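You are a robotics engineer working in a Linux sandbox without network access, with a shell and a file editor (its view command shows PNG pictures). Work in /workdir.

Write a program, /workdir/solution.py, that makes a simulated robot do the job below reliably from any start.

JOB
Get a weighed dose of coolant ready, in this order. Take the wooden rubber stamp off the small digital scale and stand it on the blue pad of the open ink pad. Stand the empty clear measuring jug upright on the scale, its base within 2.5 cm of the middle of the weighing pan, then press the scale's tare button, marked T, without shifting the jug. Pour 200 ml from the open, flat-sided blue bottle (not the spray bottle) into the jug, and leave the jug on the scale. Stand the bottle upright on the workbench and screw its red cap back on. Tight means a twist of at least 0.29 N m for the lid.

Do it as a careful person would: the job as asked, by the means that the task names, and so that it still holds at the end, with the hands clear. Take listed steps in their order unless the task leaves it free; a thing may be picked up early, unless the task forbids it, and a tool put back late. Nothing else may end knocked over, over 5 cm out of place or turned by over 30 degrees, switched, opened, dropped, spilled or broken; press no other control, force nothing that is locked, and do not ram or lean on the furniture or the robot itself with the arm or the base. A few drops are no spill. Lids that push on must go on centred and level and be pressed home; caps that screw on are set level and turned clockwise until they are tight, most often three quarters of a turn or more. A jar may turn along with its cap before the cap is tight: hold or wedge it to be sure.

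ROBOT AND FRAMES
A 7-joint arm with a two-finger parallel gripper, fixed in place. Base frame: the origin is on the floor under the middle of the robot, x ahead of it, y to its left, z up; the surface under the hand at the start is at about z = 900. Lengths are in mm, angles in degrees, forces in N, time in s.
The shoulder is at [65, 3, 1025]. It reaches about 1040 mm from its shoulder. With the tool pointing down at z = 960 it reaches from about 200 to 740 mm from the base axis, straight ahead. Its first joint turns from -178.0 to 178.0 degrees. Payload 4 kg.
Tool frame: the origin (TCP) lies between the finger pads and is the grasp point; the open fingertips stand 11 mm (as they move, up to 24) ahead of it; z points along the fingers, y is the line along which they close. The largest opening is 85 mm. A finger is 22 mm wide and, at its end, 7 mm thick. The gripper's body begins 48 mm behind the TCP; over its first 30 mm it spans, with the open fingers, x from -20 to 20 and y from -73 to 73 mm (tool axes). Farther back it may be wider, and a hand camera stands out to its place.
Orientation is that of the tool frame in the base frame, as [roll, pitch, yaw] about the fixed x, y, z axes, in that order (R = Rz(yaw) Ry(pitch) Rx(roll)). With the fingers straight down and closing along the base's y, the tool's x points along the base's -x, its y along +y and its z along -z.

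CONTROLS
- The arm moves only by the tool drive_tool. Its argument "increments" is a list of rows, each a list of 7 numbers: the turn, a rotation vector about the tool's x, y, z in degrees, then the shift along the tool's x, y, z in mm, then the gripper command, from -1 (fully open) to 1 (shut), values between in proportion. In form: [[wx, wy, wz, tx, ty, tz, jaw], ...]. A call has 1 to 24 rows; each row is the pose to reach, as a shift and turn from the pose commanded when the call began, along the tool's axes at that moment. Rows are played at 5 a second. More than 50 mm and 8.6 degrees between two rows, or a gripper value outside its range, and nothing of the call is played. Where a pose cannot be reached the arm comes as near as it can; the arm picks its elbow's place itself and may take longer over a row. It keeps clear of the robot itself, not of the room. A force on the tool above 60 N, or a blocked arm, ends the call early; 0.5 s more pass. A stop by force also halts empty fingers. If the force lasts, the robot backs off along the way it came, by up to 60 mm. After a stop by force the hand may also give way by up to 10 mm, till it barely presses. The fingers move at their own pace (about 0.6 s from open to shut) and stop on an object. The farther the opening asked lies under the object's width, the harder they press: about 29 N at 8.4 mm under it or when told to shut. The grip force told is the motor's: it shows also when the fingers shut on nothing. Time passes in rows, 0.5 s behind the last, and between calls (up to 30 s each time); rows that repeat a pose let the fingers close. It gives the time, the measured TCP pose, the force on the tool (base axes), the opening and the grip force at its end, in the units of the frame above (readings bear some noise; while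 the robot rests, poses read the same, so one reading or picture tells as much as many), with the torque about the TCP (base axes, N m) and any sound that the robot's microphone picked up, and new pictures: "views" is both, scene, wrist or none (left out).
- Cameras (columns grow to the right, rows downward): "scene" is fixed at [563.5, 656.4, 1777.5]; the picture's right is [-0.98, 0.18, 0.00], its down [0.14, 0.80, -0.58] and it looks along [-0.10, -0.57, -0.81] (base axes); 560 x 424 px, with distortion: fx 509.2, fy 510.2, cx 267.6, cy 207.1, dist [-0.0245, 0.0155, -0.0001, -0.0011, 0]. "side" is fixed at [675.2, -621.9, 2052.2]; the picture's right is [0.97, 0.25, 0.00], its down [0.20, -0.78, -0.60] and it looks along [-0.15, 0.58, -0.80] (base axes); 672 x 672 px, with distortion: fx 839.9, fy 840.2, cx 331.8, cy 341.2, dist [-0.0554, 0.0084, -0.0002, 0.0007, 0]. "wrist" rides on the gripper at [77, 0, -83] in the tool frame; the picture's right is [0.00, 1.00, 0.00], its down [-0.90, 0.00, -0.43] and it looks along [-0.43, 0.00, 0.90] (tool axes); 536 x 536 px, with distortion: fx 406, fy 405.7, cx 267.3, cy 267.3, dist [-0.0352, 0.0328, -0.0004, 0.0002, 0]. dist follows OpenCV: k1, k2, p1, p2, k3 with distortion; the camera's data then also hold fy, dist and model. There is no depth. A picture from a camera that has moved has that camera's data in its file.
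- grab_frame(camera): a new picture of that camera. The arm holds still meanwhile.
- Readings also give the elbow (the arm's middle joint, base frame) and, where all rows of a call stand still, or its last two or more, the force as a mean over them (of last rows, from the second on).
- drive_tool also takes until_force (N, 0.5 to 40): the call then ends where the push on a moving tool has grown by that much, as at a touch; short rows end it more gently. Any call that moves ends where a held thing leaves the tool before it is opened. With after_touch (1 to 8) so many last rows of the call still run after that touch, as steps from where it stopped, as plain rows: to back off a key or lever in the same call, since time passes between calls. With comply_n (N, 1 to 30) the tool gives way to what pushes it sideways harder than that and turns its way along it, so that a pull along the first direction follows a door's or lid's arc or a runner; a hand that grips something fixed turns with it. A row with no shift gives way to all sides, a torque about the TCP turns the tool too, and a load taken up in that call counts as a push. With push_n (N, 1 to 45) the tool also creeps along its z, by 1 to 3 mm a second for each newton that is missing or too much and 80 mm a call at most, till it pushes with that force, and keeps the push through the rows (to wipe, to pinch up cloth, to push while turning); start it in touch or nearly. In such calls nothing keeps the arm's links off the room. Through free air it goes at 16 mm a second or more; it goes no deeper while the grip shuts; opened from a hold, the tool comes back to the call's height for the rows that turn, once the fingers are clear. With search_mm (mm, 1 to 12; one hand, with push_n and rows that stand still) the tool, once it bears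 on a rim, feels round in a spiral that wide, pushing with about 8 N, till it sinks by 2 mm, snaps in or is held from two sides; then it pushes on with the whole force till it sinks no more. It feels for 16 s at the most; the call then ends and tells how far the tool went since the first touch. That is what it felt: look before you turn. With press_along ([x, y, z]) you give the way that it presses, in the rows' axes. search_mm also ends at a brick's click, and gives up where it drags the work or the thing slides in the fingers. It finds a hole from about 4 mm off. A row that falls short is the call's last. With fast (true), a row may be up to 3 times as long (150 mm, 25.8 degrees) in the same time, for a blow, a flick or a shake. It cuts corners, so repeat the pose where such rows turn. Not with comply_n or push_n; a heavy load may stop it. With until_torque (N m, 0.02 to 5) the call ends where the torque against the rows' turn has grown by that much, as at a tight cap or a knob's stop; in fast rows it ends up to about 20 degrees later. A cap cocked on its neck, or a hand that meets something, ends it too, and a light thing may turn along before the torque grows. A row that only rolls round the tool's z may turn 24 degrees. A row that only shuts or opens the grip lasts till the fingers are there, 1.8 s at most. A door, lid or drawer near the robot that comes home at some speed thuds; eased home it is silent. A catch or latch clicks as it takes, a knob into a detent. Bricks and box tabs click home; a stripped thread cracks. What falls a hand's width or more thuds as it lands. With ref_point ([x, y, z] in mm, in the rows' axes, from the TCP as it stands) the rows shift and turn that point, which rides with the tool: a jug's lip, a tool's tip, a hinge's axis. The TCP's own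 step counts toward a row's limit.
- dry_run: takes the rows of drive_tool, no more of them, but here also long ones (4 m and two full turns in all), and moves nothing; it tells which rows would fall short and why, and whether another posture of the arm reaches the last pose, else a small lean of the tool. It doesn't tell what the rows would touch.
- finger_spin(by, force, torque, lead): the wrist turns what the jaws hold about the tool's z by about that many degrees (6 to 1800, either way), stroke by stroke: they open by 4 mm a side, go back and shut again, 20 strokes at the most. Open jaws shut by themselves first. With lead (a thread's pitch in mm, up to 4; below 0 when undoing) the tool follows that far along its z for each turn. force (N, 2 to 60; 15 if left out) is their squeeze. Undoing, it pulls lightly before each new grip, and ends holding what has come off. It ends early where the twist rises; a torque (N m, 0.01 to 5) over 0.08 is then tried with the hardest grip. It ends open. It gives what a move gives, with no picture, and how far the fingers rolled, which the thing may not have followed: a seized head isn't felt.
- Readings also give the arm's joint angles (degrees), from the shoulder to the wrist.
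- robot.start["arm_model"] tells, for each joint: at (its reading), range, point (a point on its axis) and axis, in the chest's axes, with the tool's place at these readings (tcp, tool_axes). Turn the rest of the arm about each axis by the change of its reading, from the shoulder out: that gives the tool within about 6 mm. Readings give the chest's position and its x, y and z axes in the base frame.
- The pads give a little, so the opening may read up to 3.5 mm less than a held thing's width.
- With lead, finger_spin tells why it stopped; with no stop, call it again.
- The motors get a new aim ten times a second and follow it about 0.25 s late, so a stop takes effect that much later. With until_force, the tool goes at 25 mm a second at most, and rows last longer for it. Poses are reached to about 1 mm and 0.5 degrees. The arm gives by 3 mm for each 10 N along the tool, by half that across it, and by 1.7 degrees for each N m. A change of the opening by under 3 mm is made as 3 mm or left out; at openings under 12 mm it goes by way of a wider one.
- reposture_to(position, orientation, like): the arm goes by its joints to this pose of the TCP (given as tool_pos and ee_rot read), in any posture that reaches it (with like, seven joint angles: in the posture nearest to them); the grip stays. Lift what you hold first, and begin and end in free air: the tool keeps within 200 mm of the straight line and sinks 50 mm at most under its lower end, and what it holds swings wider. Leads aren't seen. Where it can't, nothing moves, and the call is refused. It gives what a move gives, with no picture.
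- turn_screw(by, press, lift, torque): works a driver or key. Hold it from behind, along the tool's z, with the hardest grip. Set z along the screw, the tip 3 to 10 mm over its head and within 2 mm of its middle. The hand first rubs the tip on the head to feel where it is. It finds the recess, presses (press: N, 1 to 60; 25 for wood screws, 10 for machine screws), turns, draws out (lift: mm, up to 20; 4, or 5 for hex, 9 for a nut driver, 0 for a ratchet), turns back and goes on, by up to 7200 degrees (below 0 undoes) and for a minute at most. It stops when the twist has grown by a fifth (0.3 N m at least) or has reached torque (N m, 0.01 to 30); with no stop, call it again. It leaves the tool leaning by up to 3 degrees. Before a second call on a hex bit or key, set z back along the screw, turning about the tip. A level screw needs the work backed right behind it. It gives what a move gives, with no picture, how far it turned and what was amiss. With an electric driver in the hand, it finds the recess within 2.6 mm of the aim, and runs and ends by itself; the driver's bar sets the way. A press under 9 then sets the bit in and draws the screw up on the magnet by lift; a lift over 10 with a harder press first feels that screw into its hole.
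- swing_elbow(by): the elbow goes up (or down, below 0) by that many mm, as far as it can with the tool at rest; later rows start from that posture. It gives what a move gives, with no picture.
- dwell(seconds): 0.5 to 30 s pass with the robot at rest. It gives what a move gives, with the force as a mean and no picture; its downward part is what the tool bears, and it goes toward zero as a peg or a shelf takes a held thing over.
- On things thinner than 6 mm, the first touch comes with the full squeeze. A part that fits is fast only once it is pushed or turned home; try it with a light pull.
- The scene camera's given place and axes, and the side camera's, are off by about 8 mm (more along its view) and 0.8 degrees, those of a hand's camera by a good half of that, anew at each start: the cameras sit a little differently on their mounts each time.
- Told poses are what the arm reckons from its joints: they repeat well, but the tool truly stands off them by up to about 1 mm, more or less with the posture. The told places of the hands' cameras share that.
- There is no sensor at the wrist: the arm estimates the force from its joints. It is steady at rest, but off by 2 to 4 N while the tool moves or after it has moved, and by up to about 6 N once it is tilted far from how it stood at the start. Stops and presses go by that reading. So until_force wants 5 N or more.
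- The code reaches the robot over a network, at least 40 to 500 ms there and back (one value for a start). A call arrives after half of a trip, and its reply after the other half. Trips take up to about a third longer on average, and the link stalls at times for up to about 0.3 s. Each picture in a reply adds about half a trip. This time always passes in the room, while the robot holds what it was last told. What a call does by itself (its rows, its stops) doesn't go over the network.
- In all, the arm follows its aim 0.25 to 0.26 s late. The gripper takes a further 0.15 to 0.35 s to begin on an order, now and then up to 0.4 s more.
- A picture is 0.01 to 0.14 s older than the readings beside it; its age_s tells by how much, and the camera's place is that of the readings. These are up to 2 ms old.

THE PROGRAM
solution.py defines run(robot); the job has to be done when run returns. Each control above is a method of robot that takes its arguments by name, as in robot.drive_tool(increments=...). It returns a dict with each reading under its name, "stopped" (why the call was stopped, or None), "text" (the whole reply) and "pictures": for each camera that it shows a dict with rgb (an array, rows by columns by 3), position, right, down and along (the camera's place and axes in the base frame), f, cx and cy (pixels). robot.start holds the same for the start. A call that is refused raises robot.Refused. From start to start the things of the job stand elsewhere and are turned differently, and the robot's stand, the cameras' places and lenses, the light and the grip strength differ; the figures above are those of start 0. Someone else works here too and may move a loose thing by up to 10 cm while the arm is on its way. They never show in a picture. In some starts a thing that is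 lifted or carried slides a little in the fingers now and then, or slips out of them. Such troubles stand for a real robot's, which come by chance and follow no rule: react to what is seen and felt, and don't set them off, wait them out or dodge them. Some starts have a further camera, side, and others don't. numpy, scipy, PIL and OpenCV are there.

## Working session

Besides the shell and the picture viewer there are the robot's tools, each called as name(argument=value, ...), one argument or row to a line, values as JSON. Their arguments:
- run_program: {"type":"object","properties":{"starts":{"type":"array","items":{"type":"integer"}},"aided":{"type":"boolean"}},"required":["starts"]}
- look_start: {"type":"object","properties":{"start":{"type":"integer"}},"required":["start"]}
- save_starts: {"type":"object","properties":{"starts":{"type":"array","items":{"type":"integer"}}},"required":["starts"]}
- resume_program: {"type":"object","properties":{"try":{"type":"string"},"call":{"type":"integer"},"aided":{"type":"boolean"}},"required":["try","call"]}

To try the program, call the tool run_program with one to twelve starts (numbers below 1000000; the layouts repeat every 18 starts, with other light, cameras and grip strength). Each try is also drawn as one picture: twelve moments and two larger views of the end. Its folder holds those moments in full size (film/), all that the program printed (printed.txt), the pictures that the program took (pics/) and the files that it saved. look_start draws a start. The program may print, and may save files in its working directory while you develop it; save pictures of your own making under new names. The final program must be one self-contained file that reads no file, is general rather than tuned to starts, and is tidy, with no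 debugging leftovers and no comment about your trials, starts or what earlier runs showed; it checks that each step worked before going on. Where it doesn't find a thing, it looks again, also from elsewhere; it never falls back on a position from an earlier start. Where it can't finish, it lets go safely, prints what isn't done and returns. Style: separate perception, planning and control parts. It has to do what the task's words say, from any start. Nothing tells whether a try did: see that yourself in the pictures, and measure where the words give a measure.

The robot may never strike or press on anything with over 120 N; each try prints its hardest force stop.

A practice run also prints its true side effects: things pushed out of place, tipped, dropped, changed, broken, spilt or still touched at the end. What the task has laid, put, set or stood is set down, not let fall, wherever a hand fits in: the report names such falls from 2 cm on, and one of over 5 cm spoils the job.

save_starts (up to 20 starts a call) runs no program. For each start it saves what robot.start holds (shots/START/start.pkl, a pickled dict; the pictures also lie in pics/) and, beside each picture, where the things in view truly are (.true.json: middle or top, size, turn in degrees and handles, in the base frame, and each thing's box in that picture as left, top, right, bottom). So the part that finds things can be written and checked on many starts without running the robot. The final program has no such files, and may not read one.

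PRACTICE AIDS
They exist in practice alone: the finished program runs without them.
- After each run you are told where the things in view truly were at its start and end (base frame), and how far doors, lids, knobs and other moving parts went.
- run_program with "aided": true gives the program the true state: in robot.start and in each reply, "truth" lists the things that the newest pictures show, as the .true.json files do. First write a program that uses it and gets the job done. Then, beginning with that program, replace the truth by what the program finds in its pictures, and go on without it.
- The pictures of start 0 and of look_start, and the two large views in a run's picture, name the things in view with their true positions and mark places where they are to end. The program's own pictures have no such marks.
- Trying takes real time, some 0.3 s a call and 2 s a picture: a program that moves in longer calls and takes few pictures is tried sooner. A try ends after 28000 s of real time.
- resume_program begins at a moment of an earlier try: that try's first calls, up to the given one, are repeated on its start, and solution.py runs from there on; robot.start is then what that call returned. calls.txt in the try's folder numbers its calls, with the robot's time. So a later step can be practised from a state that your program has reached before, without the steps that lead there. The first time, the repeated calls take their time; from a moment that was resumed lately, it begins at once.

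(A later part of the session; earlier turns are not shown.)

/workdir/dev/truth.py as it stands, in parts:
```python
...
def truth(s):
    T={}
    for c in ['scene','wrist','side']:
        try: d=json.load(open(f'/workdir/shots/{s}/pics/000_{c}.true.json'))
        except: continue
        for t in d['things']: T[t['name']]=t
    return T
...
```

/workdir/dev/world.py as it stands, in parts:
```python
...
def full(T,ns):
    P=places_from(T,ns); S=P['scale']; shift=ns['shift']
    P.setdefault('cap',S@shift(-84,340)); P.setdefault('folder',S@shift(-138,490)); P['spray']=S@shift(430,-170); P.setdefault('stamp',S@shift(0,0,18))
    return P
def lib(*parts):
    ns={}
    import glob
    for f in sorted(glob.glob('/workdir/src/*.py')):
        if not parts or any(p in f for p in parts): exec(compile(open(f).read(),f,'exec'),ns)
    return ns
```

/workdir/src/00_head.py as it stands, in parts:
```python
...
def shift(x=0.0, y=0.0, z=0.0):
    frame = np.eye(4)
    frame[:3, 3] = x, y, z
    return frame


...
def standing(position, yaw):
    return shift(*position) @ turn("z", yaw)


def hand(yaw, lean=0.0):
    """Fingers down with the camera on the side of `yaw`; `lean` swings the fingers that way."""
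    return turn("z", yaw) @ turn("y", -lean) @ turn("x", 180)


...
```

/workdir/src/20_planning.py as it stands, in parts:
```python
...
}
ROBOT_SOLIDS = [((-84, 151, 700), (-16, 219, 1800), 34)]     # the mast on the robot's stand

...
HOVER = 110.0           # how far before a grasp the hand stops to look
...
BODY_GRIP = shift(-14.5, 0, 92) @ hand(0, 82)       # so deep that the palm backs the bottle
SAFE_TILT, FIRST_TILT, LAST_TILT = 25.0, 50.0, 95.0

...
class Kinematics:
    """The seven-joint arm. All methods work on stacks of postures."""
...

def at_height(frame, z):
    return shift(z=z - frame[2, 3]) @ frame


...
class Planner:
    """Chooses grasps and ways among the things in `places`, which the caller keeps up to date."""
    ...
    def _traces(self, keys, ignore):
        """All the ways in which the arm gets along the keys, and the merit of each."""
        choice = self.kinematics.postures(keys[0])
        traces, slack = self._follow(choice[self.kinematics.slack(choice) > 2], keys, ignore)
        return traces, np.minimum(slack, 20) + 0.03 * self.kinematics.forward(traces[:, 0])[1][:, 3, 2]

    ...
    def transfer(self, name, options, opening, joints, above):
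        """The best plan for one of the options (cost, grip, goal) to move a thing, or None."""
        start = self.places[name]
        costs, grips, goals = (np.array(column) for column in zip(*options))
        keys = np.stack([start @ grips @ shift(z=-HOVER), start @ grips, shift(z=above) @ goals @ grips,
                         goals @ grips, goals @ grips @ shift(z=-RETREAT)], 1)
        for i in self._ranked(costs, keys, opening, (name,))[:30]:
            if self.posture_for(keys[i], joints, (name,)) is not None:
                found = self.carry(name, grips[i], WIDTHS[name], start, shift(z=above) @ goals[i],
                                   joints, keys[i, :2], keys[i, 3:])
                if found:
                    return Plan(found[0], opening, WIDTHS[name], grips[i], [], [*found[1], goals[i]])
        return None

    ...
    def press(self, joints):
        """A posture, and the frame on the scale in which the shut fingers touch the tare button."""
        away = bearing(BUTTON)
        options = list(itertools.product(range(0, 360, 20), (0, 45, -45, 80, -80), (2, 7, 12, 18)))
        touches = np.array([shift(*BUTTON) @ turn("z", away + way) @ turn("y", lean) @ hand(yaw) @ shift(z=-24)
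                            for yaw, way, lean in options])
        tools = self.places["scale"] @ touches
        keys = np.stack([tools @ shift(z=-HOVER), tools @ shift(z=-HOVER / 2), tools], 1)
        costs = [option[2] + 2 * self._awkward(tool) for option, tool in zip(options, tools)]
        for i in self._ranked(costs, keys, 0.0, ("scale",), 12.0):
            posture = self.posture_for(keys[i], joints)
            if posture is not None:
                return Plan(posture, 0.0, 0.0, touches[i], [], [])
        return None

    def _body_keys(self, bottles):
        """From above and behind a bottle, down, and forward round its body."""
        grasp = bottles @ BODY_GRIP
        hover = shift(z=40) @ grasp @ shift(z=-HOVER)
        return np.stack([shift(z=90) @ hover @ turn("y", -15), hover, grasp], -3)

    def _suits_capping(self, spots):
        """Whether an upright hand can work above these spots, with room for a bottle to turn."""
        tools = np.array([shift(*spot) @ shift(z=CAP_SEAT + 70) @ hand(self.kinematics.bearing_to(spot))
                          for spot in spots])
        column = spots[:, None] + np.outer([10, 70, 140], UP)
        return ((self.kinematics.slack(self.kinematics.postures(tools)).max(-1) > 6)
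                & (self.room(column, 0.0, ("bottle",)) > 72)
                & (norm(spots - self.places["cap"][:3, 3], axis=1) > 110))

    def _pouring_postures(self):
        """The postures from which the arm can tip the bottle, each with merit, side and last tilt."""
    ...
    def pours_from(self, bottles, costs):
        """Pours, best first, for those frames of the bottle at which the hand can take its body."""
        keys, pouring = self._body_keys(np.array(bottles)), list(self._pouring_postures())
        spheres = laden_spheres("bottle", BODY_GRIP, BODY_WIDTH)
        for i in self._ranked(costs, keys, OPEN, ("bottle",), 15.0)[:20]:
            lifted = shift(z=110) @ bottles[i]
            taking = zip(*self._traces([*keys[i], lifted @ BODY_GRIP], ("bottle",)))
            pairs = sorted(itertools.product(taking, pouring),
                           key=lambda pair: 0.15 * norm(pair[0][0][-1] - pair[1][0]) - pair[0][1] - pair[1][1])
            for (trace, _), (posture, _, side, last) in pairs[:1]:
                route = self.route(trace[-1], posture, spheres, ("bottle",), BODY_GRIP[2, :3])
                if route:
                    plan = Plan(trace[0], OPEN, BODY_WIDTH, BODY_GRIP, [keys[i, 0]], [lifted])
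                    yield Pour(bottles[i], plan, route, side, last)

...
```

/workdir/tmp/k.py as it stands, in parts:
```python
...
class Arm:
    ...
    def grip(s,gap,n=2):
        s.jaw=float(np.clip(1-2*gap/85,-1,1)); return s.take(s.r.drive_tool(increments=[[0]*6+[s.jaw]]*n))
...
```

```bash
cd /workdir && sed -i 's/((-84, 151, 700), (-16, 219, 1800), 34)/((-89, 148, 700), (-21, 216, 1800), 34)/' src/20_planning.py && cat > tmp/t6.py <<'EOF'
import sys,time; sys.path.insert(0,'/workdir/dev')
from world import *; from truth import *
ns=lib('00','20'); globals().update(ns)
np.set_printoptions(precision=0,suppress=True,linewidth=200)
K=Kinematics([0,0,1024.8])
for s in (9,10):
    P=full(truth(s),ns); pl=Planner(K,P); P['jug']=P['scale']@shift(z=18); P['stamp']=P['pad']@shift(z=14)
    for x in pl._pouring_postures(): print('  ',x)
    for xy,h in(((-60,170),-60),((-60,170),-45),((0,170),-45),((40,230),-30)):
      k=pl._body_keys(P['scale']@standing((*xy,0),h)); tr,m=pl._traces([*k,shift(z=110)@k[2]],('bottle',))
      print(xy,h); print(np.c_[tr[:,-1],m])
EOF
python tmp/t6.py
```

```text
   (array([  89.,   28.,    0.,   88.,   45.,  102., -137.]), np.float64(152.0665574894897), 1, np.float64(95.0))
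   (array([  72.,   30.,  -26.,   87.,   52.,  110., -145.]), np.float64(143.52778633684278), 1, np.float64(95.0))
   (array([-14.,  39.,   0.,  68., -43., 113., 137.]), np.float64(139.1155090470095), -1, np.float64(95.0))
   (array([-24.,  40., -20.,  68., -34., 107., 129.]), np.float64(143.38581908048022), -1, np.float64(95.0))
   (array([-43.,  62., -83.,  67.,   3.,  97.,  95.]), np.float64(142.13998528437378), -1, np.float64(95.0))
   (array([-43.,  68., -95.,  67.,  13.,  98.,  86.]), np.float64(138.79210835977065), -1, np.float64(95.0))
   (array([ -43.,   68.,  -95.,   67., -167.,  -98.,  -94.]), np.float64(136.62927047160835), -1, np.float64(95.0))
   (array([154., -40., 160.,  69., -33., 109., 131.]), np.float64(142.23847815802102), -1, np.float64(95.0))
   (array([133., -61.,  96.,  70.,   3.,  97.,  96.]), np.float64(142.37849646463127), -1, np.float64(95.0))
   (array([134., -68.,  84.,  70.,  13.,  98.,  87.]), np.float64(138.85032208943977), -1, np.float64(95.0))
   (array([ 134.,  -68.,   84.,   70., -168.,  -98.,  -93.]), np.float64(133.2828268613933), -1, np.float64(95.0))
(-60, 170) -60
[[ 160.   76.  103.  114.    5.   60.  -78.   46.]
 [ 161.   67.   94.  114.   17.   62.  -92.   46.]
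 [ 160.   58.   84.  114.   27.   66. -106.   48.]
 [ 157.   48.   72.  114.   36.   73. -118.   53.]
 [ 160.   58.   84.  114. -153.  -66.   74.   48.]
 [ 157.   48.   72.  114. -144.  -73.   62.   53.]
 [ -23.  -76.  -78.  111.    4.   60.  -78.   56.]
 [ -22.  -68.  -87.  111.   16.   62.  -92.   58.]
 [ -23.  -59.  -97.  111.   26.   66. -104.   59.]
 [ -26.  -49. -108.  111.   36.   72. -116.   60.]
 [ -23.  -59.  -97.  111. -154.  -66.   76.   51.]
 [ -26.  -50. -108.  111. -144.  -72.   64.   60.]]
(-60, 170) -45
[[ -12.  -75.  -74.  124.    5.   43.  -75.   54.]
 [ -11.  -67.  -82.  124.   18.   45.  -90.   56.]
 [ -11.  -58.  -89.  124.   31.   49. -105.   57.]
 [ -11.  -67.  -82.  124. -162.  -45.   90.   41.]
 [ -11.  -59.  -89.  124. -149.  -49.   75.   54.]]
(0, 170) -45
[[ 161.   75.  106.  123.    1.   37.  -71.   39.]
 [ -23.  -75.  -76.  120.   -0.   37.  -71.   56.]
 [ -22.  -68.  -82.  120.   16.   38.  -87.   58.]
 [ -21.  -60.  -90.  120.   31.   42. -103.   60.]
 [ -23.  -51.  -99.  120.   44.   48. -116.   61.]
 [ -21.  -60.  -90.  120. -149.  -42.   77.   56.]
 [ -23.  -51.  -99.  120. -136.  -48.   64.   61.]]
(40, 230) -30
[[ -21.  -74.  -76.  122.   -7.   22.  -62.   56.]
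 [ -20.  -68.  -81.  122.   13.   23.  -82.   58.]
 [ -20.  -62.  -87.  122.   32.   26. -101.   59.]
 [ -20.  -54.  -95.  122.   49.   32. -118.   60.]
 [ -20.  -62.  -87.  122. -148.  -25.   79.   58.]
 [ -20.  -55.  -95.  122. -131.  -32.   62.   60.]]
   (array([  89.,   37.,    0.,   72.,   46.,  107., -132.]), np.float64(144.328868299119), 1, np.float64(95.0))
   (array([  78.,   39.,  -21.,   71.,   55.,  114., -139.]), np.float64(138.25356536537416), 1, np.float64(95.0))
   (array([  5.,  38.,  21.,  72., -54., 114., 139.]), np.float64(137.94137719476393), -1, np.float64(95.0))
   (array([ -6.,  37.,   0.,  71., -46., 107., 132.]), np.float64(143.8258970353085), -1, np.float64(95.0))
   (array([-17.,  39., -21.,  71., -37., 101., 125.]), np.float64(147.49065938596175), -1, np.float64(95.0))
   (array([-26.,  43., -40.,  70., -28.,  96., 117.]), np.float64(149.41439723138518), -1, np.float64(95.0))
   (array([-37.,  61., -84.,  70.,   3.,  90.,  91.]), np.float64(146.4367117214685), -1, np.float64(95.0))
   (array([-37.,  68., -96.,  70.,  14.,  91.,  82.]), np.float64(142.88172364414177), -1, np.float64(95.0))
   (array([ -37.,   68.,  -96.,   70., -166.,  -91.,  -98.]), np.float64(137.06000773000474), -1, np.float64(95.0))
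   (array([151., -42., 140.,  73., -27.,  97., 119.]), np.float64(141.52141468033835), -1, np.float64(95.0))
   (array([139., -61.,  95.,  73.,   3.,  90.,  92.]), np.float64(146.67385785300212), -1, np.float64(95.0))
   (array([140., -68.,  83.,  73.,  13.,  91.,  82.]), np.float64(142.9547668310101), -1, np.float64(95.0))
(-60, 170) -60
[[ -31.  -77.  -81.   98.    2.   66.  -78.   56.]
 [ -31.  -69.  -91.   98.   14.   67.  -90.   57.]
 [ -32.  -60. -102.   98.   25.   70. -102.   59.]
 [ -32.  -60. -102.   98. -155.  -70.   78.   51.]]
(-60, 170) -45
[[ 163.   77.  104.  115.    1.   47.  -73.   40.]
 [ 164.   68.   96.  115.   15.   48.  -89.   40.]
 [ 163.   59.   87.  115.   29.   52. -103.   42.]
 [ 161.   50.   75.  115.   41.   59. -117.   47.]
 [ 163.   59.   87.  115. -151.  -52.   77.   42.]
 [ 161.   50.   75.  115. -139.  -59.   63.   47.]
 [ -21.  -76.  -77.  112.    0.   47.  -74.   56.]
 [ -20.  -68.  -85.  112.   15.   48.  -88.   58.]
 [ -20.  -60.  -94.  112.   28.   51. -102.   59.]
 [ -23.  -51. -105.  112.   40.   58. -115.   61.]
 [ -29.  -42. -120.  112.   51.   67. -126.   61.]
 [ -20.  -60.  -94.  112. -152.  -51.   78.   54.]
 [ -23.  -51. -105.  112. -140.  -58.   65.   60.]
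 [ -29.  -42. -120.  113. -129.  -67.   54.   61.]]
(0, 170) -45
[[ 153.   77.  103.  111.   -3.   43.  -71.   48.]
 [ 154.   69.   95.  111.   13.   43.  -86.   49.]
 [ -30.  -77.  -78.  108.   -4.   43.  -71.   56.]
 [ -29.  -69.  -86.  108.   12.   43.  -86.   58.]
 [ -30.  -61.  -95.  108.   28.   46. -100.   59.]
 [ -30.  -61.  -95.  108. -152.  -46.   80.   54.]]
(40, 230) -30
[[ 155.   76.  103.  113.  -11.   28.  -61.   43.]
 [ 156.   70.   96.  113.    9.   28.  -80.   44.]
 [ 156.   63.   89.  113.   28.   30.  -99.   45.]
 [ 154.   54.   79.  113.   47.   37. -116.   49.]
 [ 155.   76.  103.  113.  169.  -28.  119.   39.]
 [ 156.   63.   89.  113. -152.  -30.   81.   45.]
 [ 154.   54.   79.  113. -133.  -37.   64.   49.]
 [ -28.  -76.  -79.  110.  -12.   28.  -62.   56.]
 [ -28.  -70.  -85.  110.    8.   28.  -80.   58.]
 [ -28.  -63.  -92.  110.   28.   30.  -98.   59.]
 [ -29.  -55. -102.  110.   46.   36. -114.   61.]
 [ -28.  -76.  -79.  110.  168.  -28.  118.   40.]
 [ -28.  -63.  -92.  110. -153.  -30.   82.   56.]
 [ -29.  -55. -102.  110. -134.  -36.   66.   61.]]
```

```bash
cd /workdir && python - <<'EOF'
p='src/20_planning.py'; s=open(p).read()
s=s.replace("ROBOT_SOLIDS = [((-89, 148, 700), (-21, 216, 1800), 34)]     # the mast on the robot's stand","ROBOT_SOLIDS = [((-900, 148, 700), (-21, 216, 1800), 34)]     # the stand's mast, and no way round it")
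a=s.index("    def _body_keys"); b=s.index("    def _suits_capping")
s=s[:a]+s[b:]
s=s.replace('''SAFE_TILT, FIRST_TILT''','''BODY_LEAD = np.array([shift(-70, 0, 290) @ hand(0, 58), shift(-40, 0, 215) @ hand(0, 80),
                      shift(-30, 0, 100) @ hand(0, 82)])
SAFE_TILT, FIRST_TILT''',1)
s=s.replace('''        keys, pouring = self._body_keys(np.array(bottles)), list(self._pouring_postures())
''','''        keys = np.array(bottles)[:, None] @ np.array([*BODY_LEAD, BODY_GRIP])
        pouring = list(self._pouring_postures())
''')
s=s.replace("BODY_GRIP, [keys[i, 0]], [lifted])","BODY_GRIP, BODY_LEAD, [lifted])")
s=s.replace("grips[i], [], ","grips[i], lead_in(grips[i]), ").replace("touches[i], [], [])","touches[i], lead_in(touches[i]), [])")
s=s.replace('''def at_height(''','''def lead_in(grip):
    """Where the hand stops to look on its way into a grip."""
    return [grip @ shift(z=-HOVER), grip @ shift(z=-45)]


def at_height(''')
open(p,'w').write(s)
EOF
timeout 550 python dev/tplan.py | sed 's/stamp.*press/press/'
```

```text
0 press:ok r3 w0 l12 0.1s | pour:NONE  0.0s | restand:ok r3 w4 l12 h55 0.3s | pour:ok r3 w1 l82 h110 0.2s | [ -7. 244.] -30 side 1 last 95.0 R3 cap:ok r3 w3 l0 h248 0.1s |
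1 press:ok r3 w0 l12 0.1s | pour:NONE  0.0s | restand:ok r3 w4 l0 h55 0.2s | pour:ok r1 w1 l82 h110 0.1s | [-57. 218.] -45 side 1 last 95.0 R1 cap:ok r3 w3 l0 h248 0.0s |
2 press:ok r3 w0 l12 0.1s | pour:ok r3 w1 l82 h110 0.2s | [-66. 178.] -70 side 1 last 95.0 R1 cap:ok r3 w3 l0 h248 0.1s |
3 press:ok r3 w0 l12 0.1s | pour:NONE  0.1s | restand:ok r3 w4 l12 h55 0.3s | pour:ok r1 w1 l82 h110 0.2s | [  1. 181.] 0 side -1 last 95.0 R3 cap:ok r1 w3 l0 h248 0.0s |
4 press:ok r3 w0 l12 0.1s | pour:NONE  0.0s | restand:ok r3 w4 l12 h55 0.6s | pour:ok r1 w1 l82 h110 0.5s | [ 69. 263.] 30 side 1 last 89.0 R3 cap:ok r3 w3 l0 h248 0.1s |
5 press:ok r3 w0 l12 0.1s | pour:ok r1 w1 l82 h110 0.4s | [-16. 184.] 25 side 1 last 86.0 R3 cap:ok r3 w3 l0 h248 0.1s |
6 press:ok r3 w0 l12 0.1s | pour:NONE  0.1s | restand:ok r3 w4 l12 h55 0.8s | pour:ok r1 w1 l82 h110 0.7s | [-25. 166.] 15 side 1 last 89.0 R3 cap:ok r3 w3 l0 h248 0.1s |
7 press:ok r3 w0 l12 0.1s | pour:NONE  0.0s | restand:ok r3 w6 l12 h55 0.7s | pour:ok r1 w1 l82 h110 0.4s | [  2. 250.] 135 side -1 last 95.0 R3 cap:ok r1 w5 l0 h248 0.1s |
8 press:ok r3 w0 l12 0.1s | pour:ok r1 w1 l82 h110 0.3s | [ 35. 255.] 51 side 1 last 89.0 R3 cap:ok r3 w3 l0 h248 0.1s |
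9 press:ok r3 w0 l12 0.1s | pour:NONE  0.0s | restand:ok r3 w4 l12 h55 0.4s | pour:ok r1 w1 l82 h110 0.1s | [ 99. 188.] -30 side 1 last 95.0 R3 cap:ok r1 w3 l0 h248 0.0s |
10 press:ok r3 w0 l12 0.1s | pour:NONE  0.0s | restand:ok r3 w6 l12 h55 3.5s | pour:ok r1 w1 l82 h110 0.2s | [ 64. 207.] -30 side 1 last 95.0 R3 cap:ok r3 w3 l0 h248 0.1s |
11 press:ok r3 w0 l12 0.1s | pour:NONE  0.1s | restand:ok r3 w4 l12 h55 0.6s | pour:ok r1 w1 l82 h110 0.4s | [-24. 187.] 30 side 1 last 89.0 R3 cap:ok r3 w3 l0 h248 0.1s |
12 press:ok r3 w0 l12 0.1s | pour:NONE  0.1s | restand:ok r3 w4 l0 h55 0.2s | pour:ok r1 w1 l82 h110 0.1s | [-22. 234.] 60 side 1 last 95.0 R1 cap:ok r3 w3 l0 h248 0.1s |
13 press:ok r3 w0 l12 0.1s | pour:NONE  0.0s | restand:ok r3 w6 l24 h55 0.9s | pour:ok r1 w1 l82 h110 0.7s | [ 28. 249.] 0 side -1 last 95.0 R3 cap:ok r1 w3 l0 h248 0.0s |
14 press:ok r3 w0 l12 0.1s | pour:NONE  0.0s | restand:ok r3 w6 l12 h55 0.9s | pour:ok r1 w1 l82 h110 0.7s | [ 37. 202.] 15 side 1 last 89.0 R3 cap:ok r3 w3 l0 h248 0.1s |
15 press:ok r3 w0 l12 0.1s | pour:NONE  0.0s | restand:ok r3 w4 l0 h55 0.5s | pour:ok r3 w1 l82 h110 0.4s | [-28. 228.] 60 side 1 last 89.0 R3 cap:ok r3 w3 l0 h248 0.1s |
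16 press:ok r3 w0 l12 0.1s | pour:NONE  0.1s | restand:ok r3 w4 l12 h55 0.3s | pour:ok r3 w1 l82 h110 0.2s | [-72. 209.] -60 side 1 last 95.0 R1 cap:ok r3 w3 l0 h248 0.1s |
17 press:ok r3 w0 l12 0.1s | pour:NONE  0.1s | restand:ok r3 w4 l12 h55 0.7s | pour:ok r3 w1 l82 h110 0.7s | [-35. 175.] 30 side 1 last 89.0 R3 cap:ok r3 w3 l0 h248 0.1s |
```

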